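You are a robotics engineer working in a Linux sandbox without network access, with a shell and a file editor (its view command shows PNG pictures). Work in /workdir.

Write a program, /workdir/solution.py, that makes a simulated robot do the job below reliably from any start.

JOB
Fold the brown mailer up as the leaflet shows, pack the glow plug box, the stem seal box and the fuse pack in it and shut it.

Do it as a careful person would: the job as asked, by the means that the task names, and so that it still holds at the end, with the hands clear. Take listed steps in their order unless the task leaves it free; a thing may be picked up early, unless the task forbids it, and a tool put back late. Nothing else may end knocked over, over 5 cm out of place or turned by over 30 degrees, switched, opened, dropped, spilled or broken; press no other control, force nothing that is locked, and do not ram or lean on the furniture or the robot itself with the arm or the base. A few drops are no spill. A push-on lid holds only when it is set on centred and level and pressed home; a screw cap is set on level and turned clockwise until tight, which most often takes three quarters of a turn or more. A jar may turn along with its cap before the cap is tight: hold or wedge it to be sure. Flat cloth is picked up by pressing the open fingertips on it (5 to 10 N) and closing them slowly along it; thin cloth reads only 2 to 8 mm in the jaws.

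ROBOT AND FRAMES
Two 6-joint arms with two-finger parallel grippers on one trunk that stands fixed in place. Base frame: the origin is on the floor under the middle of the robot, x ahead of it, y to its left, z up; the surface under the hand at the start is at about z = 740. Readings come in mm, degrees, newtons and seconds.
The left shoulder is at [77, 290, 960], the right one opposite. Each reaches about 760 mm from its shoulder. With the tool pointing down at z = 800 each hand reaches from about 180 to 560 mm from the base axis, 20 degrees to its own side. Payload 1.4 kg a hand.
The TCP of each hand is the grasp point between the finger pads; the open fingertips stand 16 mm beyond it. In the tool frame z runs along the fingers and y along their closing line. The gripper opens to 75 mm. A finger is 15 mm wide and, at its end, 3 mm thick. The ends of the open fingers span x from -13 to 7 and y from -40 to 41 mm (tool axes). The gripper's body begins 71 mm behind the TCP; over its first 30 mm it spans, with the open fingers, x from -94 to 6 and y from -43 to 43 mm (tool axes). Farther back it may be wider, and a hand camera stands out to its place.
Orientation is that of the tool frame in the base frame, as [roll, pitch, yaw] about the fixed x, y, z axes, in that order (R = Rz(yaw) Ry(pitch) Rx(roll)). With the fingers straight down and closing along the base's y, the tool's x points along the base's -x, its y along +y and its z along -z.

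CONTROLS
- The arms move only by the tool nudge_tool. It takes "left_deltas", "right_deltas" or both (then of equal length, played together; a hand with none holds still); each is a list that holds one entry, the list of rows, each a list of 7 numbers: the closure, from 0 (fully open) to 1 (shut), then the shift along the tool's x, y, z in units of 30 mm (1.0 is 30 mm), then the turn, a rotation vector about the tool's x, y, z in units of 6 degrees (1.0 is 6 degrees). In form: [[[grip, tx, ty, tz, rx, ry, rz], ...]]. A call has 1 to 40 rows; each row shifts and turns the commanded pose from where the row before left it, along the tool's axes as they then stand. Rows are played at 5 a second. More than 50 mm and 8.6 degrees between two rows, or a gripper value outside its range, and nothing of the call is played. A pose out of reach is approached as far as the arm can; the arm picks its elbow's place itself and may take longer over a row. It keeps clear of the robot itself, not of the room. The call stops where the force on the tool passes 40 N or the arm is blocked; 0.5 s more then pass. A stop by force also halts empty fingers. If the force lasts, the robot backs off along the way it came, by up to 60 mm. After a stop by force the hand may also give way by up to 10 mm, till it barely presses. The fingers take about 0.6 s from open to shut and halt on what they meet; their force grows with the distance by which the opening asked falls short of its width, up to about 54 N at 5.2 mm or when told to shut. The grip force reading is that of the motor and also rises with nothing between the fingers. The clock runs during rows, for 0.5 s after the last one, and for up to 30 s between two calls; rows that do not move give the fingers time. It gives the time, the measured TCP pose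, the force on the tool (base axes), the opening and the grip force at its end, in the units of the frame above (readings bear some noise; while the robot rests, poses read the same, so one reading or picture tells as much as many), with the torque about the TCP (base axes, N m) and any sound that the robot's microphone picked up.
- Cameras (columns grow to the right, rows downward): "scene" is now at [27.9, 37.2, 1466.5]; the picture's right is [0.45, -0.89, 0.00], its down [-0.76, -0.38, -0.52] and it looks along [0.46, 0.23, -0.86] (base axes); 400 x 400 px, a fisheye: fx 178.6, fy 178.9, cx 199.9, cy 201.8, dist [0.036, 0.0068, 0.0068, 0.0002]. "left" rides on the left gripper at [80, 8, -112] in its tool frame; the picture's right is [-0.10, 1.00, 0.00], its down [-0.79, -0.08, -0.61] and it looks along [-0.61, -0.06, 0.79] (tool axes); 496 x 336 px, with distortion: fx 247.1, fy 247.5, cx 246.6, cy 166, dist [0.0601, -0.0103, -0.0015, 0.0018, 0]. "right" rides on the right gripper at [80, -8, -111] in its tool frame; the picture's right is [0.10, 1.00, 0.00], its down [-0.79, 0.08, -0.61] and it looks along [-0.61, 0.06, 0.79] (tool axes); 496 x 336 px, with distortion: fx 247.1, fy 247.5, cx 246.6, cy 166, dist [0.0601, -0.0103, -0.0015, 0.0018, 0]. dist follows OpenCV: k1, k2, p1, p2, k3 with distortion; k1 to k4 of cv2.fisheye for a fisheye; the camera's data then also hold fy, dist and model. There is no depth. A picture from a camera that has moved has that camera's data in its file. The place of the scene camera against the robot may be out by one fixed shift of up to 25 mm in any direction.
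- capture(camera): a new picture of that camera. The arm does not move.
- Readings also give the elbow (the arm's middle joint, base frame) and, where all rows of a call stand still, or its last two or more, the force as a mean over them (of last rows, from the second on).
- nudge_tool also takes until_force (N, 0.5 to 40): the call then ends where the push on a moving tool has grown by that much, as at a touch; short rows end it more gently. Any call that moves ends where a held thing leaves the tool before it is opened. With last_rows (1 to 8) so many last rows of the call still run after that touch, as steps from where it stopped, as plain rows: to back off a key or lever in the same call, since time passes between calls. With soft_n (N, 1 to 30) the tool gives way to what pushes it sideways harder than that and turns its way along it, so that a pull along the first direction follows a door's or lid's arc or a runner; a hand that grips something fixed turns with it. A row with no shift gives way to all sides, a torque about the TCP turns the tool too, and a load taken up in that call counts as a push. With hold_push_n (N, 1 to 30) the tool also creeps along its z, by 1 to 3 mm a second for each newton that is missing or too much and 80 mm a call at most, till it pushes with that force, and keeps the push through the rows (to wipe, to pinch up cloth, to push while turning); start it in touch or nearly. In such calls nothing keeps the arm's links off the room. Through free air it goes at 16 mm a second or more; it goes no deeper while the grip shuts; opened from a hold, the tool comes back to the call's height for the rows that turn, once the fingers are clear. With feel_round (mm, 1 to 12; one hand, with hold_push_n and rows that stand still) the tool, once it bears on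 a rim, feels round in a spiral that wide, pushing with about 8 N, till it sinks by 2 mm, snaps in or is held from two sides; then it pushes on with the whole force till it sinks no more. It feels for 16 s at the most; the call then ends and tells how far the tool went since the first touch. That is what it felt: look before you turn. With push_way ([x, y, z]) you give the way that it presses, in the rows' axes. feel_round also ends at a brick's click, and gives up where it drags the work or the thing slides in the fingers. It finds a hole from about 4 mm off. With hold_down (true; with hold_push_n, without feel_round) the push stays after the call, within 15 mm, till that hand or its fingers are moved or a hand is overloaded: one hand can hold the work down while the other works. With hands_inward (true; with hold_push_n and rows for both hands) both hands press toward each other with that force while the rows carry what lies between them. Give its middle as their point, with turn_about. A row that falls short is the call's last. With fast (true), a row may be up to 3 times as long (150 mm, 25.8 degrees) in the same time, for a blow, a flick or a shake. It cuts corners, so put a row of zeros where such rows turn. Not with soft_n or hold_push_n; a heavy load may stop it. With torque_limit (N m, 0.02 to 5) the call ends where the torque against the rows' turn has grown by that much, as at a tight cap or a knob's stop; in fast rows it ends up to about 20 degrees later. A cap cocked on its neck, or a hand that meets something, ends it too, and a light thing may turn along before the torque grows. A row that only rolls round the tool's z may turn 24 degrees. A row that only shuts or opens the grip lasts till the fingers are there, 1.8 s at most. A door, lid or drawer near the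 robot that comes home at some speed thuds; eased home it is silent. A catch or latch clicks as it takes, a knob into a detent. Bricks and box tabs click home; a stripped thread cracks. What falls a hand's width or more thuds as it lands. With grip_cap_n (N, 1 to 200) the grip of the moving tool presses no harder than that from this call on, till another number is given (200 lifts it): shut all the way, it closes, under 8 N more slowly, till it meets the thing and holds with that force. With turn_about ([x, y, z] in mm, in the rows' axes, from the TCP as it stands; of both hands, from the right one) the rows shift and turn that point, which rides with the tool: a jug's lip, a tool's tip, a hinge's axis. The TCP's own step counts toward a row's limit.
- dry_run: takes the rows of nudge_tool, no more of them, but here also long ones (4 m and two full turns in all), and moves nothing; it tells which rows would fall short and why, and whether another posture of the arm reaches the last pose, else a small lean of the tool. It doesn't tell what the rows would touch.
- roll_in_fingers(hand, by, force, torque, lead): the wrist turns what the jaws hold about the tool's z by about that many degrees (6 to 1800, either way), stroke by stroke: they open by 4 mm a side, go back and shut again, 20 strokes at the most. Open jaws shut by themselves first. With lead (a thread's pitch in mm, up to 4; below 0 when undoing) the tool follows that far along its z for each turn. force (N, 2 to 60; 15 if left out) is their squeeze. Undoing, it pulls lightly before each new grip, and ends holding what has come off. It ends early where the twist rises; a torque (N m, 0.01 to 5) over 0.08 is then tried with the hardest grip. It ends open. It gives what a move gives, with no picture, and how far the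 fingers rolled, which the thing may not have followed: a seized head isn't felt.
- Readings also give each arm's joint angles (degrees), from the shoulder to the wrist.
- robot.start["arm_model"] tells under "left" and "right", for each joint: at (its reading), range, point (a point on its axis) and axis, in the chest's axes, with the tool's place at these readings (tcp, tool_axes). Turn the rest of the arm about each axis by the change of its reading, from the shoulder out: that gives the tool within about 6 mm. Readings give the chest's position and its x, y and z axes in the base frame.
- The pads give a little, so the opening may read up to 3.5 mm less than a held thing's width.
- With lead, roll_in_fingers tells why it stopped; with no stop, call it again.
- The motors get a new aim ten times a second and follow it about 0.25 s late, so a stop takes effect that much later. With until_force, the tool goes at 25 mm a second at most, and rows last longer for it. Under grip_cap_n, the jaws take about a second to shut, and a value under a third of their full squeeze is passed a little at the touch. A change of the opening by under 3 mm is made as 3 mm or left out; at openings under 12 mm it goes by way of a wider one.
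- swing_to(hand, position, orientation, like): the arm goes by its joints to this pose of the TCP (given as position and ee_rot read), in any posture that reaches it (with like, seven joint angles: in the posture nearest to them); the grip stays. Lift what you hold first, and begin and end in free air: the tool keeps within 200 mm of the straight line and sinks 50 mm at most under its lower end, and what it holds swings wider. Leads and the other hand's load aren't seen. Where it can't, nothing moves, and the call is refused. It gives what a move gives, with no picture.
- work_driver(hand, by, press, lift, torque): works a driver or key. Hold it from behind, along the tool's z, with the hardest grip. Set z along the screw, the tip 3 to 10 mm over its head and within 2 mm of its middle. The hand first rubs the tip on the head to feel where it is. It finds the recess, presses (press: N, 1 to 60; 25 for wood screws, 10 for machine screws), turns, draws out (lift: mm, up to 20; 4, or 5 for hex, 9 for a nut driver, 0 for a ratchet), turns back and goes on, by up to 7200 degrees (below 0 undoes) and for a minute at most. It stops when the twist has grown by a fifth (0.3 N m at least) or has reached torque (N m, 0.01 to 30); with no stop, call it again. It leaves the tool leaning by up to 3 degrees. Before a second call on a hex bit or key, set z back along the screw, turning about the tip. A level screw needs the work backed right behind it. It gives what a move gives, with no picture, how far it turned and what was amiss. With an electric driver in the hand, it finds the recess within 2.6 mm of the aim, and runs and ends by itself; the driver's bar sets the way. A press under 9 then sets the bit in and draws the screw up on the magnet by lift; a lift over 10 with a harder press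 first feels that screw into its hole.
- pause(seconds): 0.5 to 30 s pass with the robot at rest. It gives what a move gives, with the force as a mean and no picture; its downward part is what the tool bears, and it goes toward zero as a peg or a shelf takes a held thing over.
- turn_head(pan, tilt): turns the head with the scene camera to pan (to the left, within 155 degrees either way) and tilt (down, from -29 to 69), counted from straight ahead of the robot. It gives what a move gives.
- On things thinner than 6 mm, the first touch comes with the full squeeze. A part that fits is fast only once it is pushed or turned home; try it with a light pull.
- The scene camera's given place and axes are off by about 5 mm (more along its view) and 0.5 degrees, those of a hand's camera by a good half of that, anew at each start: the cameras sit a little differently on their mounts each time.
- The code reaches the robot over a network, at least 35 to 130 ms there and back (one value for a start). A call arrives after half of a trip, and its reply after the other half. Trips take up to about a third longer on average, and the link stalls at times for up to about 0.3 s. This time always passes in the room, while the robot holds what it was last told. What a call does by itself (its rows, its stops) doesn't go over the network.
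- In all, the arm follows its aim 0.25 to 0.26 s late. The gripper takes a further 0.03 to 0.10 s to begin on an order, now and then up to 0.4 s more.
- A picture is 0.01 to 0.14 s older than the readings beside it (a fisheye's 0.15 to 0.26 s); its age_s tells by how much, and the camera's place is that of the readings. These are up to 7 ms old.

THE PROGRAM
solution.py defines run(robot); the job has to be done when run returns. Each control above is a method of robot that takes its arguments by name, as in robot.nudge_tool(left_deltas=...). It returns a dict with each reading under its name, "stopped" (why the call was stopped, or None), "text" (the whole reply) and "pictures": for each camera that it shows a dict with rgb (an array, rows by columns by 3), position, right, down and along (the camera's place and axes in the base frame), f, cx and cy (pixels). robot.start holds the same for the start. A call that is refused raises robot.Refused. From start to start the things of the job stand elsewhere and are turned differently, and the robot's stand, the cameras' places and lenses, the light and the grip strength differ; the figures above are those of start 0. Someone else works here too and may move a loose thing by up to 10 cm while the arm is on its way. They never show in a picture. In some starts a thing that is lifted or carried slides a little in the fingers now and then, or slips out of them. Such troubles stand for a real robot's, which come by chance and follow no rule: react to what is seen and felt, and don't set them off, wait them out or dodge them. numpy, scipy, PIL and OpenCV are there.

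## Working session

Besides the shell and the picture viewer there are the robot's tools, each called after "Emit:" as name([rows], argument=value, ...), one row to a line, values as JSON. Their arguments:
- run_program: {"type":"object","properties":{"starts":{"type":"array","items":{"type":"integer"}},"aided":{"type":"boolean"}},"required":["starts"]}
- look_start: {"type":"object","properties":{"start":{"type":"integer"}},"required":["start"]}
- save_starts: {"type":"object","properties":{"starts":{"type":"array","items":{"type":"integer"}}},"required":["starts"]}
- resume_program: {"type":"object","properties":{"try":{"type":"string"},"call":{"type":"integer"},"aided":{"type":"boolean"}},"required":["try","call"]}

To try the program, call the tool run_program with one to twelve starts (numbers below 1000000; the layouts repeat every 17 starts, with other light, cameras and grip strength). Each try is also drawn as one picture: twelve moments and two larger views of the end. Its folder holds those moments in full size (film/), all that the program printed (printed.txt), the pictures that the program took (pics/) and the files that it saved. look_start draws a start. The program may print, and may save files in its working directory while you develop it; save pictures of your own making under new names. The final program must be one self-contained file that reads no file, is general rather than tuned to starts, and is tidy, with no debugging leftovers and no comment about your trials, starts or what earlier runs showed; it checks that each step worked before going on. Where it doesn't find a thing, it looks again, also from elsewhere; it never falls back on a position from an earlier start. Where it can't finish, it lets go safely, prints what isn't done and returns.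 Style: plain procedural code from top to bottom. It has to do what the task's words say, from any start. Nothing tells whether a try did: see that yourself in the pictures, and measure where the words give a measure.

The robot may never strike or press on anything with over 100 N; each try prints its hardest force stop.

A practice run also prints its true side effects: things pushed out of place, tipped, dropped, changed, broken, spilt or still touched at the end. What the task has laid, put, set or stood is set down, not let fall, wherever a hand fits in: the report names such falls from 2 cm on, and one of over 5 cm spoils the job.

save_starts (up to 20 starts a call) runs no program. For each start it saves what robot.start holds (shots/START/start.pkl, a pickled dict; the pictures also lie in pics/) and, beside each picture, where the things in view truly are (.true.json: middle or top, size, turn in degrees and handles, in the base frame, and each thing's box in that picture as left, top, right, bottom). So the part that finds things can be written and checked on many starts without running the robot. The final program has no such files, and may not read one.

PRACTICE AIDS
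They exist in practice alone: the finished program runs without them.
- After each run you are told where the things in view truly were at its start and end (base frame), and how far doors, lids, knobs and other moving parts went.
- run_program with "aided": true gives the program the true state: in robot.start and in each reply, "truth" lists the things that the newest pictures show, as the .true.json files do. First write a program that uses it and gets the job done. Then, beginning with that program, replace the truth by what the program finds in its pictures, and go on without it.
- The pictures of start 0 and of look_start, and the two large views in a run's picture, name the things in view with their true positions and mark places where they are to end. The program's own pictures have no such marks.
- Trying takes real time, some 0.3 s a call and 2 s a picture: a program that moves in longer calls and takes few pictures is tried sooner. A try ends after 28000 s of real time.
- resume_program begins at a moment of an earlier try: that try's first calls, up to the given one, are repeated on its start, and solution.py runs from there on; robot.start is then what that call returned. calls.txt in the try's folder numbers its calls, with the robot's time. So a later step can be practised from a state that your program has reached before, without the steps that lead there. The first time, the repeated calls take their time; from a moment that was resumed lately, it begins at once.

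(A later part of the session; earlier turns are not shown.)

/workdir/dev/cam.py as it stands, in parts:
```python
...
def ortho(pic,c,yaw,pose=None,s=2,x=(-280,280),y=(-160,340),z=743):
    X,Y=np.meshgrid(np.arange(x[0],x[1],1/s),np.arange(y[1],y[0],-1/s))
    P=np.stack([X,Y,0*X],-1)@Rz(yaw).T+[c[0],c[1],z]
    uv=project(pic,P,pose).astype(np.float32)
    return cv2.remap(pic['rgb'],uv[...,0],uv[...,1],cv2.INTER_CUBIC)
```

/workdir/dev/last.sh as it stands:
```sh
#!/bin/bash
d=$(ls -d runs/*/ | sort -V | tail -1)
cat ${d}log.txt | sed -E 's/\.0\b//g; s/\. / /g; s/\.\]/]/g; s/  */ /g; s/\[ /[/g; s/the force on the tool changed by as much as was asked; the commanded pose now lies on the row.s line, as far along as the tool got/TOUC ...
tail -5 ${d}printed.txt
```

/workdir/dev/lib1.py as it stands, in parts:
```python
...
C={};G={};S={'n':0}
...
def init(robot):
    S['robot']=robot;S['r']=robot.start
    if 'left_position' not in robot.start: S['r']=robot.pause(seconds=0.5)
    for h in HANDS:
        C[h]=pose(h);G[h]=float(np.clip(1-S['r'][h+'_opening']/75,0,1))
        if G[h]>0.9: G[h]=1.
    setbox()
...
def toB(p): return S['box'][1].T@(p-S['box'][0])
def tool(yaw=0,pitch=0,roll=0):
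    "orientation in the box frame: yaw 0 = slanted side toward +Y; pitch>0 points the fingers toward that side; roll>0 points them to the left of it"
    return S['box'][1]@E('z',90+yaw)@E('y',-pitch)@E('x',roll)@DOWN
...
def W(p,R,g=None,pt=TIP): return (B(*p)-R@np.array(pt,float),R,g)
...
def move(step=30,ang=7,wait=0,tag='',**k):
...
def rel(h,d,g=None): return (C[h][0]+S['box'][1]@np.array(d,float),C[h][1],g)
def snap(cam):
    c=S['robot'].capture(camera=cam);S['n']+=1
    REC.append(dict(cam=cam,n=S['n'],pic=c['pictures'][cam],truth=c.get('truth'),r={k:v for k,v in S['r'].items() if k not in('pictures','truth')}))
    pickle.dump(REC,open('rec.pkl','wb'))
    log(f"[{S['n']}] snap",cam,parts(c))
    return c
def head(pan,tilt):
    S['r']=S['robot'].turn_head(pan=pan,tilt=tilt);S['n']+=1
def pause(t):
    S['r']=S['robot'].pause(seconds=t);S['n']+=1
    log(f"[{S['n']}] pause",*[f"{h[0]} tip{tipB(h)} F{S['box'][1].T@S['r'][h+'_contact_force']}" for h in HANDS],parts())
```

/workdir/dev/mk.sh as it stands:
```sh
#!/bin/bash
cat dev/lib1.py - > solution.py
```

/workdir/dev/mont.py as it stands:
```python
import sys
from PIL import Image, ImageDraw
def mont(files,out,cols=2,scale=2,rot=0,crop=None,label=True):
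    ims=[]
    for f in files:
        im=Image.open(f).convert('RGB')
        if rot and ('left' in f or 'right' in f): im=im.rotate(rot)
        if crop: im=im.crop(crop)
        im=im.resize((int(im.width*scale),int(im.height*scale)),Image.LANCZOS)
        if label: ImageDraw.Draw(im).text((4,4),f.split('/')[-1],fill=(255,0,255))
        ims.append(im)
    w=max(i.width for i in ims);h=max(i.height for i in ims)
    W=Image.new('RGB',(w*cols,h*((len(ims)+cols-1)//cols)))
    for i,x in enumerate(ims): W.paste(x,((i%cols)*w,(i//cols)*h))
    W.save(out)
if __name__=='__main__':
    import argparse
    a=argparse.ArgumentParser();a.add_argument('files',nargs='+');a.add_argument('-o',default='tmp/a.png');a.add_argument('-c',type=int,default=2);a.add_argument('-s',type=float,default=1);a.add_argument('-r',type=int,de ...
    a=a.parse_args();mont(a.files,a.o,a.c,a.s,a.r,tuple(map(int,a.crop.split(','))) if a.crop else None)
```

```bash
cd /workdir; dev/last.sh | sed -E "s/box \[425, 25, 741\] -102//"; d=$(ls -d runs/*/ | sort -V | tail -1); python3 dev/mont.py $(ls $d/pics/*left.png | tail -3) -c 3 -s 1.3
```

```text
[2] 5.4 l tip[-72.6 -106.9 46.5] err[-2 -1 1.3] F[-1.2 -0.8 0.5] o75 r tip[71.9 9.4 61.1] err[1.8 -0.6 1.2] F[2.7 -2.7 0.6] o0 |  
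[3] snap scene  
[4] 6.9 l tip[-71.6 -105.8 17 ] err[-1.1 0.1 1.8] F[-0.1 -0.4 2.3] o75 r tip[71.3 9.9 17.2] err[1.2 -0.2 2.3] F[1.4 -1.1 1.7] o0 |  
[5] 8.7 r tip[72.7 8.9 3 ] err[2.5 -1.1 8.1] F[3.2 -1 16.1] o0 |  
[6] 10.9 l tip[-72 -107 4.5] err[-1.5 -1.1 14.3] F[-2.1 -2.1 1.5] o75 |  stopped in row 8 (left hand): TOUCH
[7] snap left  
[8] 11.8 l tip[-72.2 -104.1 5.5] err[-0.2 -0.2 0.9] F[-1.5 -2.1 1.7] o75 |  
[9] 12.6 l tip[-71.3 -100.8 4.9] err[0.7 0.2 0.1] F[-0.4 -2.6 1.8] o75 |  
[10] 13.4 l tip[-72.2 -99.4 5.1] err[-0.2 -1.4 0.2] F[-1.2 -4.3 0.6] o75 |  
[11] 14.2 l tip[-72.2 -97.5 5.5] err[-0.2 -2.4 0.4] F[-0.9 -3.7 0.4] o75 | box [426, 25, 742] -103 
[12] 15 l tip[-71.1 -92.6 6 ] err[0.8 -0.6 0.8] F[-0.6 -3.2 1.1] o75 | box [430, 25, 742] -104 
[13] 15.8 l tip[-71.8 -88.9 5.6] err[0.1 0.1 0.2] F[-0.7 -3.2 1.5] o75 | box [432, 25, 742] -105 
[14] snap left box [432, 25, 742] -105 
[15] 16.7 l tip[-70.8 -87.2 11 ] err[1.1 1.3 -2 ] F[0.9 -0.6 -2.2] o75 | box [432, 25, 741] -105 
[16] 17.5 l tip[-70.5 -85.8 18.6] err[1.5 1.5 -1.9] F[0.9 -0.2 -2 ] o75 | box [432, 25, 741] -105 
[17] 18.3 l tip[-70.4 -82.9 26.3] err[1.6 2.4 -1.5] F[0 0.3 -2.5] o75 | box [432, 25, 741] -105 
[18] 19.1 l tip[-71.4 -80.9 32.5] err[0.5 1.7 -2.4] F[1.3 0.7 -1.2] o75 | box [432, 25, 741] -105 
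[19] 19.9 l tip[-70.8 -77.2 39.4] err[1.2 2 -2.3] F[0.8 -0.3 -2.2] o75 | box [432, 25, 741] -105 
[20] 20.7 l tip[-70.9 -72.9 46 ] err[1.1 2.1 -2.1] F[0.1 -0.8 -1.5] o75 | box [432, 25, 741] -105 
[21] 21.5 l tip[-71.2 -68.6 52.5] err[0.8 1.6 -1.5] F[0.4 0.1 -1.8] o75 | box [432, 25, 741] -105 
[22] 22.3 l tip[-71.2 -62.8 58.9] err[0.8 2 -0.5] F[0.9 -1.4 -1.7] o75 | box [432, 25, 741] -105 
[23] 23.1 l tip[-70.5 -55.7 65.5] err[1.4 3.1 1.3] F[-0.3 -2.8 -0.2] o75 | box [432, 25, 741] -105 
[24] 23.9 l tip[-70.6 -50.1 69.8] err[1.4 2.3 1.4] F[-1.1 -3.6 0.7] o75 | box [432, 25, 741] -105 
[25] snap left box [432, 25, 741] -105 
[26] 25.2 l tip[-72.6 -83.1 67.6] err[-0.6 -0.3 -0.7] F[1.6 3.9 -1.5] o75 | box [432, 25, 741] -105 
[27] pause l tip[-72.5 -83.1 67.6] F[1.5 1.7 -0.6] r tip[72 10.2 5.1] F[1.1 -0.8 3.7] box [432, 25, 741] -105 
[28] pause l tip[-72.6 -83.2 67.7] F[0.9 1.9 -0.4] r tip[72 10.2 5.1] F[-0 -0.3 3.7] box [432, 25, 741] -105 
```

View /workdir/tmp/a.png

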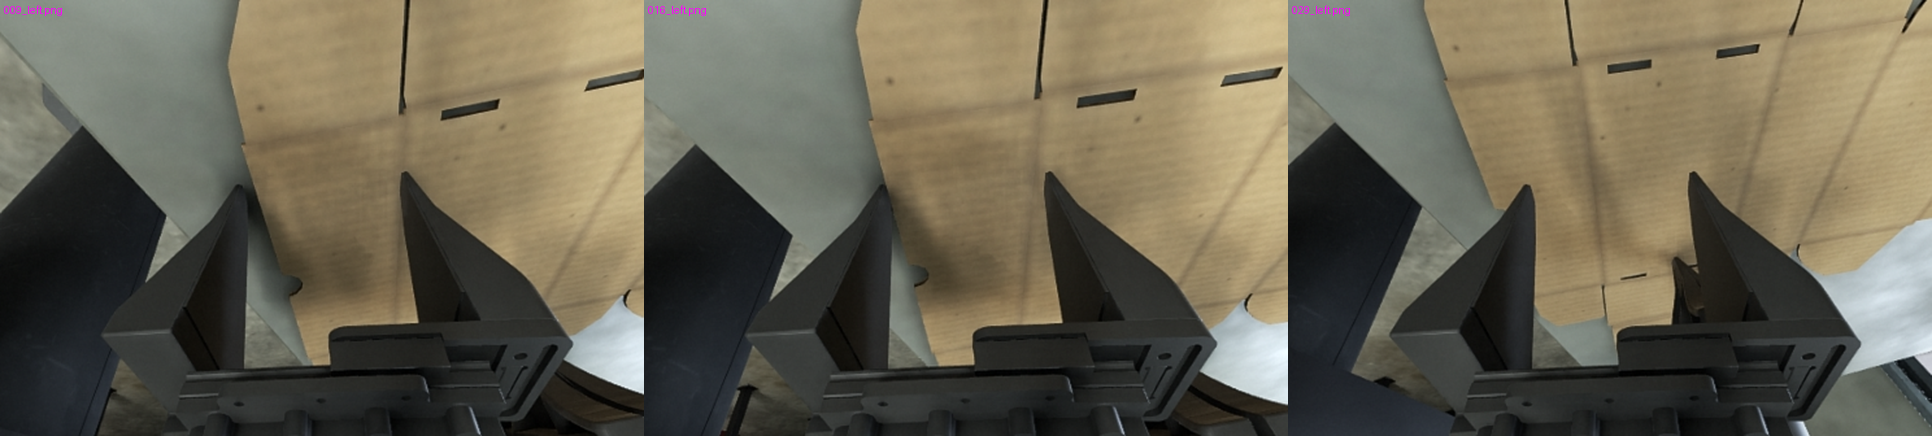

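```bash
cd /workdir; dev/mk.sh <<'EOF'
def run(robot):
    init(robot)
    head(0,60)
    Rr=tool(60,35);Rl=tool(-90,20,8);pt=(0,-37.5,16)
    move(right=W((-20,35,60),Rr,1),left=W((-25,-143,40),Rl,0,pt),wait=2)
    snap('scene')
    move(right=W((-20,35,15),Rr,1),left=W((-25,-143,10),Rl,0,pt),wait=2)
    move(left=rel('left',(0,0,-25)),until_force=4,step=2)
    move(right=W((-20,35,-5),Rr,1),wait=2,step=5)
    snap('left')
    for i in range(6): move(left=rel('left',(0,3,0.15)))
    snap('left')
    for i in range(10):
        a=np.radians(3+6*i)
        move(left=rel('left',(0,7.6*np.sin(a),7.6*np.cos(a))))
    snap('left')
    move(left=rel('left',(0,-30,0)),wait=2)
    pause(2)
    pause(5)
EOF
```

```text
(no output)
```

Emit:
run_program(starts=[0], aided=true)

```text
start 0: the program ran to its end; ended at 33 s after 28 calls; force stops 0; side effects: parts mailer is still touched; picture: runs/011_start0/film.png
truly, at the start (base frame, mm): brown mailer middle [425.0, 25.0, 741.0], turned -102.0 degrees; glow plug box middle [462.0, 378.0, 748.0], turned -87.0 degrees; brown mailer inside top [428.0, 24.0, 743.0], turned -102.0 degrees; stem seal box middle [365.0, -343.0, 748.0], turned 170.0 degrees; fuse pack middle [514.0, -360.0, 748.0], turned 35.0 degrees; brown mailer right inner wall middle [380.0, -190.0, 741.0], turned to 0.0 degrees (shut 90.0, open 0.0); brown mailer right wall top middle [388.0, -151.0, 741.0], turned to 0.0 degrees (shut 90.0, open 0.0); brown mailer left front ear middle [356.0, 170.0, 741.0], turned to -0.0 degrees (shut 90.0, open 0.0); brown mailer front wall middle [329.0, 45.0, 741.0], turned to 0.0 degrees (shut 90.0, open 0.0); brown mailer right outer wall middle [396.0, -112.0, 741.0], turned to 0.0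 degrees (shut 90.0, open 0.0); brown mailer right front ear middle [304.0, -80.0, 741.0], turned to -0.0 degrees (shut 90.0, open 0.0); brown mailer left outer wall middle [453.0, 162.0, 741.0], turned to 0.0 degrees (shut 90.0, open 0.0); brown mailer right back ear middle [493.0, -120.0, 741.0], turned to 0.0 degrees (shut 90.0, open 0.0); brown mailer left wall top middle [461.0, 201.0, 741.0], turned to 0.0 degrees (shut 90.0, open 0.0); brown mailer left inner wall middle [469.0, 239.0, 741.0], turned to 0.0 degrees (shut 90.0, open 0.0); brown mailer left back ear middle [545.0, 130.0, 741.0], turned to 0.0 degrees (shut 90.0, open 0.0)
truly, at the end (base frame, mm): brown mailer middle [432.0, 31.0, 741.0], turned -102.0 degrees; glow plug box middle [462.0, 378.0, 748.0], turned -87.0 degrees; brown mailer inside top [436.0, 30.0, 743.0], turned -102.0 degrees; stem seal box middle [365.0, -343.0, 748.0], turned 170.0 degrees; brown mailer front wall middle [337.0, 51.0, 742.0], turned to 1.3 degrees (shut 90.0, open 0.0); brown mailer back wall middle [528.0, 10.0, 741.0], turned to 0.0 degrees (shut 90.0, open 0.0); brown mailer left front ear middle [364.0, 176.0, 742.0], turned to 0.0 degrees (shut 90.0, open 0.0); brown mailer left outer wall middle [461.0, 168.0, 741.0], turned to 0.0 degrees (shut 90.0, open 0.0); brown mailer left back ear middle [553.0, 135.0, 742.0], turned to 0.0 degrees (shut 90.0, open 0.0); brown mailer right outer wall middle [403.0, -106.0, 741.0], turned to 0.0 degrees (shut 90.0, open 0.0); brown mailer right back ear middle [500.0, -114.0, 742.0], turned to 0.0 degrees (shut 90.0, open 0.0); brown mailer right front ear middle [311.0, -74.0, 742.0], turned to 0.0 degrees (shut 90.0, open 0.0); brown mailer lid middle [622.0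, -10.0, 741.0], turned to -0.0 degrees (shut 90.0, open 0.0); brown mailer left wall top middle [470.0, 207.0, 742.0], turned to -0.0 degrees (shut 90.0, open 0.0); brown mailer right wall top middle [395.0, -145.0, 742.0], turned to 0.0 degrees (shut 90.0, open 0.0); brown mailer left lid wing middle [647.0, 107.0, 742.0], turned to 0.0 degrees (shut 90.0, open 0.0)
truly, parts that move: brown mailer right inner wall turns from 90 (shut) to 0 (open) degrees: 0 at the start, 0 to 0 on the way, 0 at the end; brown mailer right wall top turns from 90 (shut) to 0 (open) degrees: 0 at the start, 0 to 0 on the way, 0 at the end; brown mailer left front ear turns from 90 (shut) to 0 (open) degrees: -0 at the start, -0 to -0 on the way, 0 at the end; brown mailer front wall turns from 90 (shut) to 0 (open) degrees: 0 at the start, 0 to 1.3 on the way, 1.3 at the end; brown mailer right outer wall turns from 90 (shut) to 0 (open) degrees: 0 at the start, 0 to 0 on the way, 0 at the end; brown mailer right front ear turns from 90 (shut) to 0 (open) degrees: -0 at the start, -0 to -0 on the way, 0 at the end; brown mailer left outer wall turns from 90 (shut) to 0 (open) degrees: 0 at the start, 0 to 0 on the way, 0 at the end; brown mailer right back ear turns from 90 (shut) to 0 (open) degrees: 0 at the start, 0 to 0 on the way, 0 at the end
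```

```bash
cd /workdir; dev/last.sh | sed -E "s/box \[425, 25, 741\] -102//"
```

```text
[2] 5.4 l tip[-28.7 -106.9 46.1] err[-1.7 -1.1 1.2] F[-0.4 0.3 0.8] o75 r tip[-17.9 34.6 60.7] err[2 -0.4 0.8] F[3 -2.4 1 ] o0 |  
[3] snap scene  
[4] 6.9 l tip[-28.4 -106.9 16.4] err[-1.5 -1 1.5] F[0.1 -0.6 2.3] o75 r tip[-19.1 35 16.6] err[0.8 -0.1 1.6] F[2 -1.4 1.8] o0 |  
[5] 8.8 l tip[-29.4 -107.1 7.2] err[-2.4 -1.2 17.4] F[-0.6 -1 5 ] o75 |  stopped in row 7 (left hand): TOUCH
[6] 10.6 r tip[-23.1 38.4 6 ] err[-2.9 3.1 10.8] F[3 -2.7 11.4] o0 | box [429, 29, 741] -102 
[7] snap left box [429, 29, 741] -102 
[8] 11.5 l tip[-27.8 -104.2 8.1] err[1.6 -0.2 0.6] F[-0.4 -2.5 1.4] o75 | box [429, 29, 741] -102 
[9] 12.3 l tip[-27.2 -100.2 8.7] err[2.1 0.7 1.1] F[-0.5 -3 0.9] o75 | box [429, 29, 741] -102 
[10] 13.1 l tip[-26.8 -96 8.8] err[2.5 1.9 1.1] F[-1.4 -4.1 0.4] o75 | box [430, 29, 741] -102 
[11] 13.9 l tip[-27.5 -95.4 7.8] err[1.8 -0.4 -0.1] F[0.2 -3.6 1.1] o75 | box [430, 30, 741] -102 
[12] 14.7 l tip[-27.7 -94.9 7.6] err[1.6 -2.8 -0.4] F[-0.3 -4.6 1.1] o75 | box [431, 30, 741] -102 
[13] 15.5 l tip[-28.5 -93.6 7 ] err[0.9 -4.4 -1.1] F[-1.5 -4 -0.4] o75 | box [432, 30, 741] -102 
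[14] snap left box [432, 30, 741] -102 
[15] 16.4 l tip[-28 -92.5 12.2] err[1.4 -3.7 -3.5] F[1.3 0.7 -2.3] o75 | box [432, 30, 741] -102 F=1
[16] 17.2 l tip[-25.7 -85.7 21.7] err[3.5 1.6 -1.6] F[-0.1 -0 -2.4] o75 | box [432, 30, 741] -102 F=1
[17] 18 l tip[-26 -84.3 28.5] err[3.3 1.1 -2.1] F[0.5 -0.7 -2.1] o75 | box [432, 31, 741] -102 F=1
[18] 18.8 l tip[-26.4 -81.1 36.2] err[2.9 1.6 -1.5] F[0.1 -0.7 -2.4] o75 | box [432, 31, 741] -102 F=1
[19] 19.6 l tip[-26.9 -78.1 42.3] err[2.4 1.1 -2.2] F[-0.1 -0.7 -1.9] o75 | box [432, 31, 741] -102 F=1
[20] 20.4 l tip[-27.7 -79.3 42.2] err[1.6 -4.1 -8.7] F[0.6 0 -2.5] o75 | box [432, 31, 741] -102 F=1 left hand out of reach, approached as far as the arm can: row 1 (row 1: the arm would meet the other arm; short by 7 mm and 0 degrees)
[21] 21.2 l tip[-27.7 -79.2 42.3] err[-0 -4.7 -5.8] F[0.4 1.1 -2.5] o75 | box [432, 31, 741] -102 F=1 left hand out of reach, approached as far as the arm can: row 1 (row 1: the arm would meet the other arm; short by 8 mm and 0 degrees)
[22] 22 l tip[-27.7 -79 42.4] err[0.1 -5.3 -5.3] F[2 0.5 -0.9] o75 | box [432, 31, 741] -102 F=1 left hand out of reach, approached as far as the arm can: row 1 (row 1: the arm would meet the other arm; short by 8 mm and 0 degrees)
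[23] 22.8 l tip[-27.7 -78.9 42.4] err[-0 -5.8 -4.8] F[-0.3 -0.6 -2 ] o75 | box [432, 31, 741] -102 F=1 left hand out of reach, approached as far as the arm can: row 1 (row 1: the arm would meet the other arm; short by 8 mm and 0 degrees)
[24] 23.6 l tip[-27.7 -78.9 42.5] err[-0 -6.4 -4 ] F[0.8 0.5 -1.8] o75 | box [432, 31, 741] -102 F=1 left hand out of reach, approached as far as the arm can: row 1 (row 1: the arm would meet the other arm; short by 8 mm and 0 degrees)
[25] snap left box [432, 31, 741] -102 F=1
[26] 24.9 l tip[-28.2 -110.9 42.9] err[-0.5 -1.7 0.4] F[1.5 3.6 -0.2] o75 | box [432, 31, 741] -102 F=1
[27] pause l tip[-28.1 -111 42.9] F[0.2 2.3 -1.5] r tip[-25.5 40.4 6.4] F[2.7 -2.3 11 ] box [432, 31, 741] -102 F=1
[28] pause l tip[-28.1 -111.1 43 ] F[0.9 1.5 -1.6] r tip[-25.6 40.3 6.4] F[2.8 -1.7 11.1] box [432, 31, 741] -102 F=1
```

```bash
cd /workdir
dev/mk.sh <<'EOF'
def lift_edge(h,hinge,out,L,push,amax,R,g,pt):
    hinge=np.array(hinge,float);out=np.array(out,float);up=np.array([0,0,1.])
    move(**{h:W(hinge+out*(L+9)+up*10,R,g,pt)},wait=2)
    move(**{h:rel(h,(0,0,-25))},until_force=4,step=2)
    return toB(C[h][0]+R@np.array(pt))[2]
def run(robot):
    init(robot)
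    head(0,60)
    Rr=tool(60,10);Rl=tool(0,0,-10);pt=(0,20,16);g=1-40/75
    move(right=W((0,-97,60),Rr,1),left=W((-165,-97,40),Rl,g,pt),wait=2)
    snap('scene')
    move(right=W((0,-97,12),Rr,1))
    z=lift_edge('left',(-100,-97,0),(-1,0,0),56,10,60,Rl,g,pt)
    move(right=W((0,-97,-6),Rr,1),wait=2,step=5)
    for i in range(7): move(left=W((-165+3.5*(i+1),-97,z+0.5),Rl,g,pt))
    snap('left')
    for a in range(4,64,6):
        a=np.radians(a);r=41
        move(left=W((-100-r*np.cos(a),-97,z+2+r*np.sin(a)),Rl,g,pt))
    snap('left')
    move(left=rel('left',(-20,0,30)),wait=2)
    pause(2)
    pause(5)
EOF
```

```text
(no output)
```

Emit:
run_program(starts=[0], aided=true)

```text
start 0: the program ran to its end; ended at 34 s after 29 calls; force stops 0; side effects: parts mailer front is still touched; picture: runs/012_start0/film.png
truly, at the start (base frame, mm): brown mailer middle [425.0, 25.0, 741.0], turned -102.0 degrees; glow plug box middle [462.0, 378.0, 748.0], turned -87.0 degrees; brown mailer inside top [428.0, 24.0, 743.0], turned -102.0 degrees; stem seal box middle [365.0, -343.0, 748.0], turned 170.0 degrees; fuse pack middle [514.0, -360.0, 748.0], turned 35.0 degrees; brown mailer right inner wall middle [380.0, -190.0, 741.0], turned to 0.0 degrees (shut 90.0, open 0.0); brown mailer right wall top middle [388.0, -151.0, 741.0], turned to 0.0 degrees (shut 90.0, open 0.0); brown mailer left front ear middle [356.0, 170.0, 741.0], turned to -0.0 degrees (shut 90.0, open 0.0); brown mailer front wall middle [329.0, 45.0, 741.0], turned to 0.0 degrees (shut 90.0, open 0.0); brown mailer right outer wall middle [396.0, -112.0, 741.0], turned to 0.0 degrees (shut 90.0, open 0.0); brown mailer right front ear middle [304.0, -80.0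, 741.0], turned to -0.0 degrees (shut 90.0, open 0.0); brown mailer left outer wall middle [453.0, 162.0, 741.0], turned to 0.0 degrees (shut 90.0, open 0.0); brown mailer right back ear middle [493.0, -120.0, 741.0], turned to 0.0 degrees (shut 90.0, open 0.0); brown mailer left wall top middle [461.0, 201.0, 741.0], turned to 0.0 degrees (shut 90.0, open 0.0); brown mailer left inner wall middle [469.0, 239.0, 741.0], turned to 0.0 degrees (shut 90.0, open 0.0); brown mailer left back ear middle [545.0, 130.0, 741.0], turned to 0.0 degrees (shut 90.0, open 0.0)
truly, at the end (base frame, mm): brown mailer middle [425.0, 25.0, 742.0], turned -102.0 degrees; glow plug box middle [462.0, 378.0, 748.0], turned -87.0 degrees; brown mailer inside top [428.0, 24.0, 743.0], turned -102.0 degrees; fuse pack middle [514.0, -360.0, 748.0], turned 35.0 degrees; brown mailer front wall middle [329.0, 45.0, 741.0], turned to -0.0 degrees (shut 90.0, open 0.0); brown mailer left front ear middle [356.0, 169.0, 747.0], turned to 12.0 degrees (shut 90.0, open 0.0); brown mailer right front ear middle [304.0, -80.0, 742.0], turned to 0.0 degrees (shut 90.0, open 0.0); brown mailer left outer wall middle [453.0, 162.0, 742.0], turned to 0.0 degrees (shut 90.0, open 0.0); brown mailer left wall top middle [461.0, 201.0, 742.0], turned to -0.0 degrees (shut 90.0, open 0.0); brown mailer left inner wall middle [469.0, 239.0, 742.0], turned to -0.0 degrees (shut 90.0, open 0.0); brown mailer right outer wall middle [396.0, -112.0, 742.0], turned to 0.0 degrees (shut 90.0, open 0.0); brown mailer back wall middle [521.0, 5.0, 742.0], turned to -0.0 degrees (shut 90.0, open 0.0); brown mailer left back ear middle [545.0, 130.0, 742.0], turned to -0.0 degrees (shut 90.0, open 0.0); brown mailer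 lid middle [615.0, -15.0, 741.0], turned to 0.0 degrees (shut 90.0, open 0.0); brown mailer left lid wing middle [639.0, 102.0, 741.0], turned to 0.0 degrees (shut 90.0, open 0.0); brown mailer right lid wing middle [590.0, -132.0, 741.0], turned to 0.0 degrees (shut 90.0, open 0.0)
truly, parts that move: brown mailer right inner wall turns from 90 (shut) to 0 (open) degrees: 0 at the start, 0 to 0 on the way, 0 at the end; brown mailer right wall top turns from 90 (shut) to 0 (open) degrees: 0 at the start, 0 to 0 on the way, -0 at the end; brown mailer left front ear turns from 90 (shut) to 0 (open) degrees: -0 at the start, -0 to 33.5 on the way, 12 at the end; brown mailer front wall turns from 90 (shut) to 0 (open) degrees: 0 at the start, 0 to 0 on the way, -0 at the end; brown mailer right outer wall turns from 90 (shut) to 0 (open) degrees: 0 at the start, 0 to 0 on the way, 0 at the end; brown mailer right front ear turns from 90 (shut) to 0 (open) degrees: -0 at the start, -0 to -0 on the way, 0 at the end; brown mailer left outer wall turns from 90 (shut) to 0 (open) degrees: 0 at the start, 0 to 0 on the way, 0 at the end; brown mailer right back ear turns from 90 (shut) to 0 (open) degrees: 0 at the start, 0 to 0 on the way, -0 at the end
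```

```bash
cd /workdir; dev/last.sh | sed -E "s/box \[425, 25, 741\] -102//";d=$(ls -d runs/*/ | sort -V | tail -1); python3 dev/mont.py $(ls $d/pics/*left.png | tail -2) -c 2 -s 1.3
```

```text
[2] 4.2 l tip[-146.5 -98.2 43.4] err[-1.1 -1.2 -0 ] F[-0.4 0.7 0.2] o40 r tip[0.5 -99.5 60.2] err[0.5 -2.4 0.2] F[4 -2 0.5] o0 |  
[3] snap scene  
[4] 5.3 r tip[3 -100.6 14.6] err[2.9 -3.4 2.6] F[0.2 -0.7 1.3] o0 |  
[5] 6.5 l tip[-146.7 -97.5 14.4] err[-1.2 -0.5 1 ] F[-0.7 0.1 1.5] o40 |  
[6] 8.8 l tip[-146.4 -97.7 3.5] err[-0.9 -0.6 15.1] F[0.7 0.6 3.5] o40 |  stopped in row 9 (left hand): TOUCH
[7] 10.6 r tip[1.5 -99.6 3.7] err[1.5 -2.5 9.7] F[0.3 -0 14.1] o0 | box [425, 25, 742] -102 
[8] 11.4 l tip[-145 -97.8 3.5] err[-3.1 -0.8 -0.5] F[-0.9 3.8 4 ] o40 | box [425, 25, 742] -102 
[9] 12.2 l tip[-144.3 -98 3.5] err[-5.8 -1 -0.5] F[-3.7 1.2 2.3] o40.2 | box [425, 25, 742] -102 
[10] 13 l tip[-138.5 -98.3 3.7] err[-3.7 -1.3 -0.3] F[-2 1.4 3.3] o40 | box [425, 25, 742] -102 
[11] 13.8 l tip[-138.1 -98.2 3.5] err[-6.6 -1.2 -0.5] F[-2.9 0.7 1.6] o40.2 | box [425, 25, 742] -102 
[12] 14.7 l tip[-133.6 -98.6 3.6] err[-5.7 -1.6 -0.4] F[-3.6 1.2 1.8] o40.2 | box [425, 25, 742] -102 
[13] 15.5 l tip[-133 -98.7 3.4] err[-8.4 -1.7 -0.6] F[-3.8 -0.8 0.9] o40.4 | box [425, 25, 742] -102 
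[14] 16.3 l tip[-132.5 -98.6 2.9] err[-11 -1.6 -1 ] F[-5.3 -4.1 1 ] o40.4 | box [425, 25, 742] -102 
[15] snap left box [425, 25, 742] -102 
[16] 17.2 l tip[-132.8 -98.5 4 ] err[-11 -1.5 -4.3] F[-4.8 -0.6 -1.7] o40.4 | box [425, 25, 742] -102 
[17] 18 l tip[-132.5 -98.6 8.9] err[-11.2 -1.6 -3.6] F[-5.1 1.1 -2.5] o40.4 | box [425, 25, 742] -102 Lfe=5
[18] 18.8 l tip[-132 -98.3 12.7] err[-11.7 -1.3 -4 ] F[-5.4 0.4 -3 ] o40.4 | box [425, 25, 742] -102 Lfe=9
[19] 19.6 l tip[-131.2 -98.6 17.1] err[-12.2 -1.6 -3.7] F[-5.1 0.8 -2.8] o40.4 | box [425, 25, 742] -102 Lfe=14
[20] 20.4 l tip[-129.9 -98.5 21.2] err[-12.7 -1.5 -3.4] F[-5.7 0.8 -2.7] o40.4 | box [425, 25, 742] -102 Lfe=18
[21] 21.2 l tip[-128.5 -98.4 24.9] err[-13.4 -1.4 -3.4] F[-5.5 0.2 -1.4] o40.5 | box [425, 25, 742] -102 Lfe=22
[22] 22 l tip[-126.7 -98.6 28.4] err[-14.1 -1.6 -3.4] F[-6.1 0.3 -2.2] o40.5 | box [425, 25, 742] -102 Lfe=26
[23] 22.8 l tip[-124.8 -98.8 32.1] err[-15.1 -1.8 -2.8] F[-5.7 1.1 0.7] o40.5 | box [425, 25, 742] -102 Lfe=30
[24] 23.6 l tip[-123.2 -98.8 34.3] err[-16.8 -1.9 -3.4] F[-6 0.9 -0.4] o40.5 | box [425, 25, 742] -102 Lfe=33
[25] 24.4 l tip[-123.1 -98.9 34.4] err[-20.2 -1.9 -5.8] F[-6.8 -0.4 0 ] o40.5 | box [425, 25, 742] -102 Lfe=34 left hand out of reach, approached as far as the arm can: row 1 (row 1: the arm would meet the other arm; short by 4 mm and 0 degrees)
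[26] snap left box [425, 25, 742] -102 Lfe=34
[27] 25.9 l tip[-129.4 -97 63.6] err[12.7 1.8 -1 ] F[0.5 1.5 -1.3] o40 | box [425, 25, 742] -102 Lfe=12
[28] pause l tip[-129.5 -96.9 63.7] F[0.4 1.2 -2.6] r tip[1.5 -99.8 3.6] F[0.9 -0.3 14.4] box [425, 25, 742] -102 Lfe=12
[29] pause l tip[-129.6 -96.6 64.1] F[0.2 1.4 -0.9] r tip[1.5 -99.8 3.6] F[1.3 -0.1 15.1] box [425, 25, 742] -102 Lfe=12
```

View /workdir/tmp/a.png

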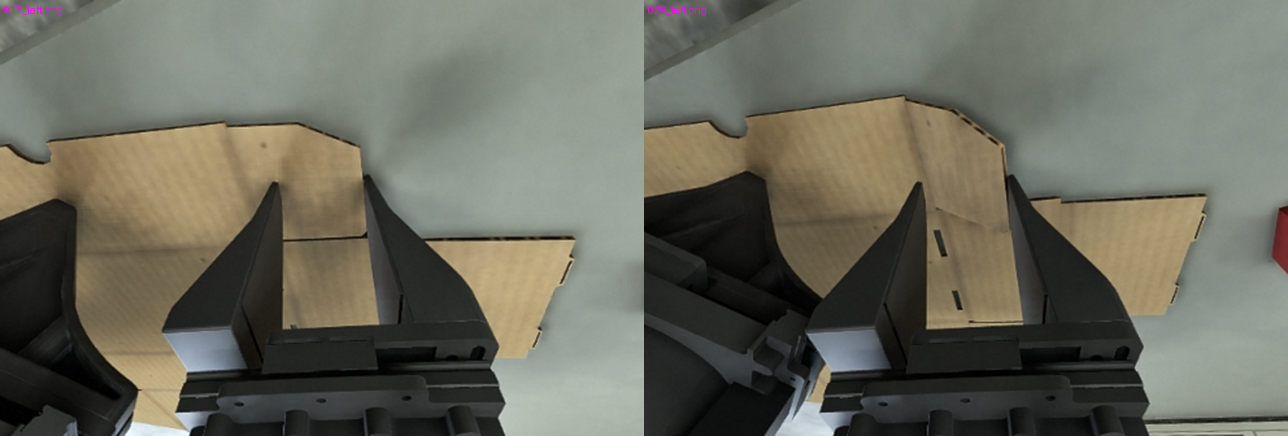

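```bash
cd /workdir
dev/mk.sh <<'EOF'
def run(robot):
    init(robot)
    head(0,60)
    Rr=tool(90,10);Rl=tool(0,0,-10);pt=(0,20,16);g=1-40/75
    move(right=W((85,-97,60),Rr,1),left=W((-163,-97,40),Rl,g,pt),wait=2)
    snap('scene')
    move(right=W((85,-97,12),Rr,1),left=W((-163,-97,10),Rl,g,pt),wait=1)
    move(left=rel('left',(0,0,-25)),until_force=4,step=2)
    z=toB(C['left'][0]+Rl@np.array(pt))[2]
    move(right=W((85,-97,-6),Rr,1),wait=2,step=5)
    move(left=W((-141,-97,z+0.5),Rl,g,pt),step=3)
    move(left=[W((-100-41*np.cos(a),-97,z+2+41*np.sin(a)),Rl,g,pt) for a in np.radians(range(4,100,6))],wait=1)
    move(left=rel('left',(-35,0,30)),wait=2)
    pause(2)
    snap('left')
    R=tool(0,0,-25)
    for amax in (70,90,110,130,150,170,90):
        move(left=[W((-170,-97,75),R,1),W((-160,-97,20),R,1)])
        wp=[]
        for a in range(30,amax+1,10):
            t=np.radians(a);r=42
            wp.append(W((-100-r*np.cos(t)-4*np.sin(t),-97,1.5+r*np.sin(t)-4*np.cos(t)),R,1))
        move(left=wp,wait=2,tag=f'to {amax}')
        move(left=wp[::-1][:7],wait=1)
        pause(3)
    pause(20)
EOF
```

```text
(no output)
```

Emit:
run_program(starts=[0], aided=true)

```text
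start 0: the program ran to its end; ended at 113 s after 40 calls; force stops 0; side effects: parts mailer front is still touched; picture: runs/013_start0/film.png
truly, at the start (base frame, mm): brown mailer middle [425.0, 25.0, 741.0], turned -102.0 degrees; glow plug box middle [462.0, 378.0, 748.0], turned -87.0 degrees; brown mailer inside top [428.0, 24.0, 743.0], turned -102.0 degrees; stem seal box middle [365.0, -343.0, 748.0], turned 170.0 degrees; fuse pack middle [514.0, -360.0, 748.0], turned 35.0 degrees; brown mailer right inner wall middle [380.0, -190.0, 741.0], turned to 0.0 degrees (shut 90.0, open 0.0); brown mailer right wall top middle [388.0, -151.0, 741.0], turned to 0.0 degrees (shut 90.0, open 0.0); brown mailer left front ear middle [356.0, 170.0, 741.0], turned to -0.0 degrees (shut 90.0, open 0.0); brown mailer front wall middle [329.0, 45.0, 741.0], turned to 0.0 degrees (shut 90.0, open 0.0); brown mailer right outer wall middle [396.0, -112.0, 741.0], turned to 0.0 degrees (shut 90.0, open 0.0); brown mailer right front ear middle [304.0, -80.0, 741.0], turned to -0.0 degrees (shut 90.0, open 0.0); brown mailer left outer wall middle [453.0, 162.0, 741.0], turned to 0.0 degrees (shut 90.0, open 0.0); brown mailer right back ear middle [493.0, -120.0, 741.0], turned to 0.0 degrees (shut 90.0, open 0.0); brown mailer left wall top middle [461.0, 201.0, 741.0], turned to 0.0 degrees (shut 90.0, open 0.0); brown mailer left inner wall middle [469.0, 239.0, 741.0], turned to 0.0 degrees (shut 90.0, open 0.0); brown mailer left back ear middle [545.0, 130.0, 741.0], turned to 0.0 degrees (shut 90.0, open 0.0)
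truly, at the end (base frame, mm): brown mailer middle [425.0, 24.0, 742.0], turned -102.0 degrees; glow plug box middle [462.0, 378.0, 748.0], turned -87.0 degrees; brown mailer inside top [428.0, 24.0, 743.0], turned -102.0 degrees; fuse pack middle [514.0, -360.0, 748.0], turned 35.0 degrees; brown mailer right front ear middle [304.0, -81.0, 742.0], turned to 0.0 degrees (shut 90.0, open 0.0); brown mailer left front ear middle [351.0, 144.0, 769.0], turned to 85.0 degrees (shut 90.0, open 0.0); brown mailer front wall middle [329.0, 44.0, 742.0], turned to -0.0 degrees (shut 90.0, open 0.0); brown mailer left outer wall middle [453.0, 161.0, 742.0], turned to -0.0 degrees (shut 90.0, open 0.0); brown mailer left wall top middle [461.0, 200.0, 742.0], turned to -0.0 degrees (shut 90.0, open 0.0); brown mailer right outer wall middle [396.0, -113.0, 742.0], turned to 0.0 degrees (shut 90.0, open 0.0); brown mailer left inner wall middle [469.0, 239.0, 742.0], turned to -0.0 degrees (shut 90.0, open 0.0); brown mailer right inner wall middle [380.0, -190.0, 742.0], turned to -0.0 degrees (shut 90.0, open 0.0); brown mailer left back ear middle [545.0, 130.0, 742.0], turned to -0.0 degrees (shut 90.0, open 0.0); brown mailer right back ear middle [493.0, -120.0, 742.0], turned to 0.0 degrees (shut 90.0, open 0.0); brown mailer back wall middle [521.0, 4.0, 742.0], turned to -0.0 degrees (shut 90.0, open 0.0); brown mailer right lid wing middle [591.0, -132.0, 742.0], turned to 0.0 degrees (shut 90.0, open 0.0)
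truly, parts that move: brown mailer right inner wall turns from 90 (shut) to 0 (open) degrees: 0 at the start, 0 to 0 on the way, -0 at the end; brown mailer right wall top turns from 90 (shut) to 0 (open) degrees: 0 at the start, 0 to 0 on the way, -0 at the end; brown mailer left front ear turns from 90 (shut) to 0 (open) degrees: -0 at the start, -0 to 161.4 on the way, 85 at the end; brown mailer front wall turns from 90 (shut) to 0 (open) degrees: 0 at the start, 0 to 0 on the way, -0 at the end; brown mailer right outer wall turns from 90 (shut) to 0 (open) degrees: 0 at the start, 0 to 0 on the way, 0 at the end; brown mailer right front ear turns from 90 (shut) to 0 (open) degrees: -0 at the start, -0 to -0 on the way, 0 at the end; brown mailer left outer wall turns from 90 (shut) to 0 (open) degrees: 0 at the start, 0 to 0 on the way, -0 at the end; brown mailer right back ear turns from 90 (shut) to 0 (open) degrees: 0 at the start, 0 to 0 on the way, 0 at the end
```

```bash
cd /workdir; dev/last.sh | sed -E "s/box \[425, 25, 74.\] -102//; s/r tip\[[^]]*\] F\[[^]]*\]//" | cut -c1-170
```

```text
[2] 4.8 l tip[-144.4 -96.9 44.8] err[-1 0.1 1.4] F[-0.1 0.4 0.6] o40 r tip[86.9 -97.5 60.6] err[1.8 -0.5 0.6] F[2.3 -1.3 0.8] o0 |  
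[3] snap scene  
[4] 6.1 l tip[-144.4 -97.6 15.2] err[-0.9 -0.6 1.8] F[0.6 1.1 2.1] o40 r tip[86 -97.4 13.9] err[0.9 -0.5 1.9] F[0 0 1.9] o0 |  
[5] 8.3 l tip[-143.6 -97.6 3.3] err[-0.1 -0.5 14.9] F[-0 -0.3 2.4] o39.9 |  stopped in row 8 (left hand): TOUCH
[6] 10.1 r tip[88 -97.9 2.5] err[2.8 -0.9 8.5] F[1.4 -0.9 17.5] o0 |  
[7] 12.3 l tip[-132.7 -97.6 3.1] err[-10.8 -0.6 -0.6] F[-5.7 -3.4 0.4] o40.4 |  
[8] 16.3 l tip[-107.6 -98.8 46.9] err[-28.2 -1.7 0.9] F[-10.3 1 9.4] o40.9 |  Lfe=53
[9] 17.7 l tip[-114 -95.8 74.5] err[-1.6 1.2 -1.7] F[-1.2 1.2 -1.1] o40 |  Lfe=25
[10] pause l tip[-114 -95.6 74.7] F[0.3 0.7 -2.1]   Lfe=25
[11] snap left  Lfe=25
[12] 22 l tip[-162.1 -99.7 22.7] err[-2 -2.5 2.7] F[-0.2 -1 1.1] o0 |  Lfe=25
[13] 24 to 70 l tip[-137.1 -98 36 ] err[-17.9 -0.9 -3.1] F[-11 -0.9 6.7] o0 |  Lfe=45
[14] 25.8 l tip[-144.9 -97 19 ] err[-6.1 0 0.2] F[-3.7 -0.2 4.2] o0 |  Lfe=33
[15] pause l tip[-145 -97 18.7] F[-3.3 -0.5 3.7]   Lfe=32
[16] 31 l tip[-161.9 -99.8 22.8] err[-1.9 -2.5 2.8] F[-0.6 -0 1.5] o0 |  Lfe=26
[17] 33.4 to 90 l tip[-109.2 -99.8 42.6] err[-5 -2.5 -0.8] F[-2.1 2.8 -0.7] o0 | box [424, 24, 742] -102 Lfe=77
[18] 35.6 l tip[-140 -97.6 20.5] err[-1.6 -0.5 1.5] F[0.2 -0.4 2.2] o0 | box [424, 24, 742] -102 Lfe=42
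[19] pause l tip[-140.1 -97.4 20.3] F[-0.4 -0.2 1.6]  box [424, 24, 742] -102 Lfe=42
[20] 40.8 l tip[-162.3 -99.7 23 ] err[-2.4 -2.4 3 ] F[0.4 -0.9 0.4] o0 | box [424, 24, 742] -102 Lfe=38
[21] 43.6 to 110 l tip[-93.1 -97.9 42.1] err[-3.7 -0.8 -0.2] F[-1 1.9 -1.3] o0 | box [424, 24, 742] -102 Lfe=99
[22] 45.8 l tip[-131.5 -97.1 32.6] err[-1.4 -0.1 1.5] F[0.7 -2.7 1.5] o0 | box [424, 24, 742] -102 Lfe=55
[23] pause l tip[-131.5 -97 32.6] F[1.3 -2.6 0.5]  box [424, 24, 742] -102 Lfe=55
[24] 50.8 l tip[-161.3 -100.4 23.9] err[-1.3 -3.1 3.9] F[0.1 0.2 0.1] o0 | box [424, 24, 742] -102 Lfe=50
[25] 54 to 130 l tip[-78.5 -98.5 38.8] err[-2.5 -1.4 2.6] F[-2 -0.3 1.6] o0 | box [424, 24, 742] -102 Lfe=120
[26] 56.2 l tip[-119.8 -95 40.5] err[-1.6 1.9 0.9] F[0.4 -2.9 -0.4] o0 | box [424, 24, 742] -102 Lfe=69
[27] pause l tip[-119.8 -95 40.5] F[0.7 -2.7 0.9]  box [425, 24, 742] -102 Lfe=68
[28] 61.4 l tip[-161.9 -100.8 24.1] err[-1.9 -3.6 4.1] F[-0.1 -0.7 2.3] o0 | box [425, 24, 742] -102 Lfe=62
[29] 65 to 150 l tip[-67.2 -98.9 29.2] err[-1.7 -1.8 3.2] F[-1.8 0.4 2.6] o0 | box [425, 24, 742] -102 Lfe=141
[30] 67.2 l tip[-105.4 -96.6 42.8] err[-1.4 0.4 -0.7] F[0.4 0.8 -2.7] o0 | box [425, 24, 742] -102 Lfe=85
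[31] pause l tip[-105.5 -96.5 43.1] F[0.4 0.7 -1.1]  box [425, 24, 742] -102 Lfe=85
[32] 72.3 l tip[-162 -99.9 23.6] err[-2 -2.7 3.6] F[-0.1 -0.8 3 ] o0 | box [425, 24, 742] -102 Lfe=73
[33] 76.3 to 170 l tip[-61.3 -98.8 16.7] err[-2.1 -1.6 4 ] F[-0.7 -1 2.3] o0 | box [425, 24, 742] -102 Lfe=161
[34] 78.5 l tip[-90.2 -96.7 41.4] err[-0.9 0.3 -0.9] F[0.5 0 -2.1] o0 | box [425, 24, 742] -102 Lfe=107
[35] pause l tip[-90.3 -96.6 41.7] F[0.3 0.1 -2.1]  box [425, 24, 742] -102 Lfe=107
[36] 83.7 l tip[-161.3 -100.4 24.2] err[-1.4 -3.1 4.2] F[-0.6 -0 1.4] o0 | box [425, 24, 742] -102 Lfe=85
[37] 86.1 to 90 l tip[-107.5 -96.7 42.4] err[-3.5 0.3 -1.1] F[-1.2 3.1 -1.5] o0 | box [425, 24, 742] -102 Lfe=85
[38] 88.3 l tip[-139.4 -97.4 21 ] err[-1 -0.3 2 ] F[0.6 -1.8 1.5] o0 | box [425, 24, 742] -102 Lfe=85
[39] pause l tip[-139.6 -97.1 20.9] F[-0.1 -2.8 0.9]  box [425, 24, 742] -102 Lfe=85
[40] pause l tip[-139.6 -96.9 20.5] F[0.3 -0.5 0.9]  box [425, 24, 742] -102 Lfe=85
```

```bash
cd /workdir
python3 - <<'EOF'
import sys;sys.path.insert(0,'dev')
from cam import *
import pickle
from PIL import Image
ims=[]
for i in range(17):
    pic=pickle.load(open(f'shots/{i}/start.pkl','rb'))['pictures']['scene']
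    s=0.3
    im=ortho(pic,(0,0),-90,s=s,x=(-750,750),y=(50,1050),z=740).copy()
    f=lambda x,y:(int((-y+750)*s),int((1050-x)*s))
    for x in range(200,1001,200): cv2.line(im,f(x,750),f(x,-750),(255,255,0),1)
    for y in range(-600,601,300): cv2.line(im,f(50,y),f(1050,y),(255,255,0),1)
    cv2.putText(im,str(i),(5,20),0,0.7,(255,0,0),2)
    ims.append(im)
ims+=[ims[0]*0]*3
Image.fromarray(np.vstack([np.hstack(ims[r*4:r*4+4]) for r in range(5)])).save('tmp/a.png')
EOF
```

```text
(no output)
```

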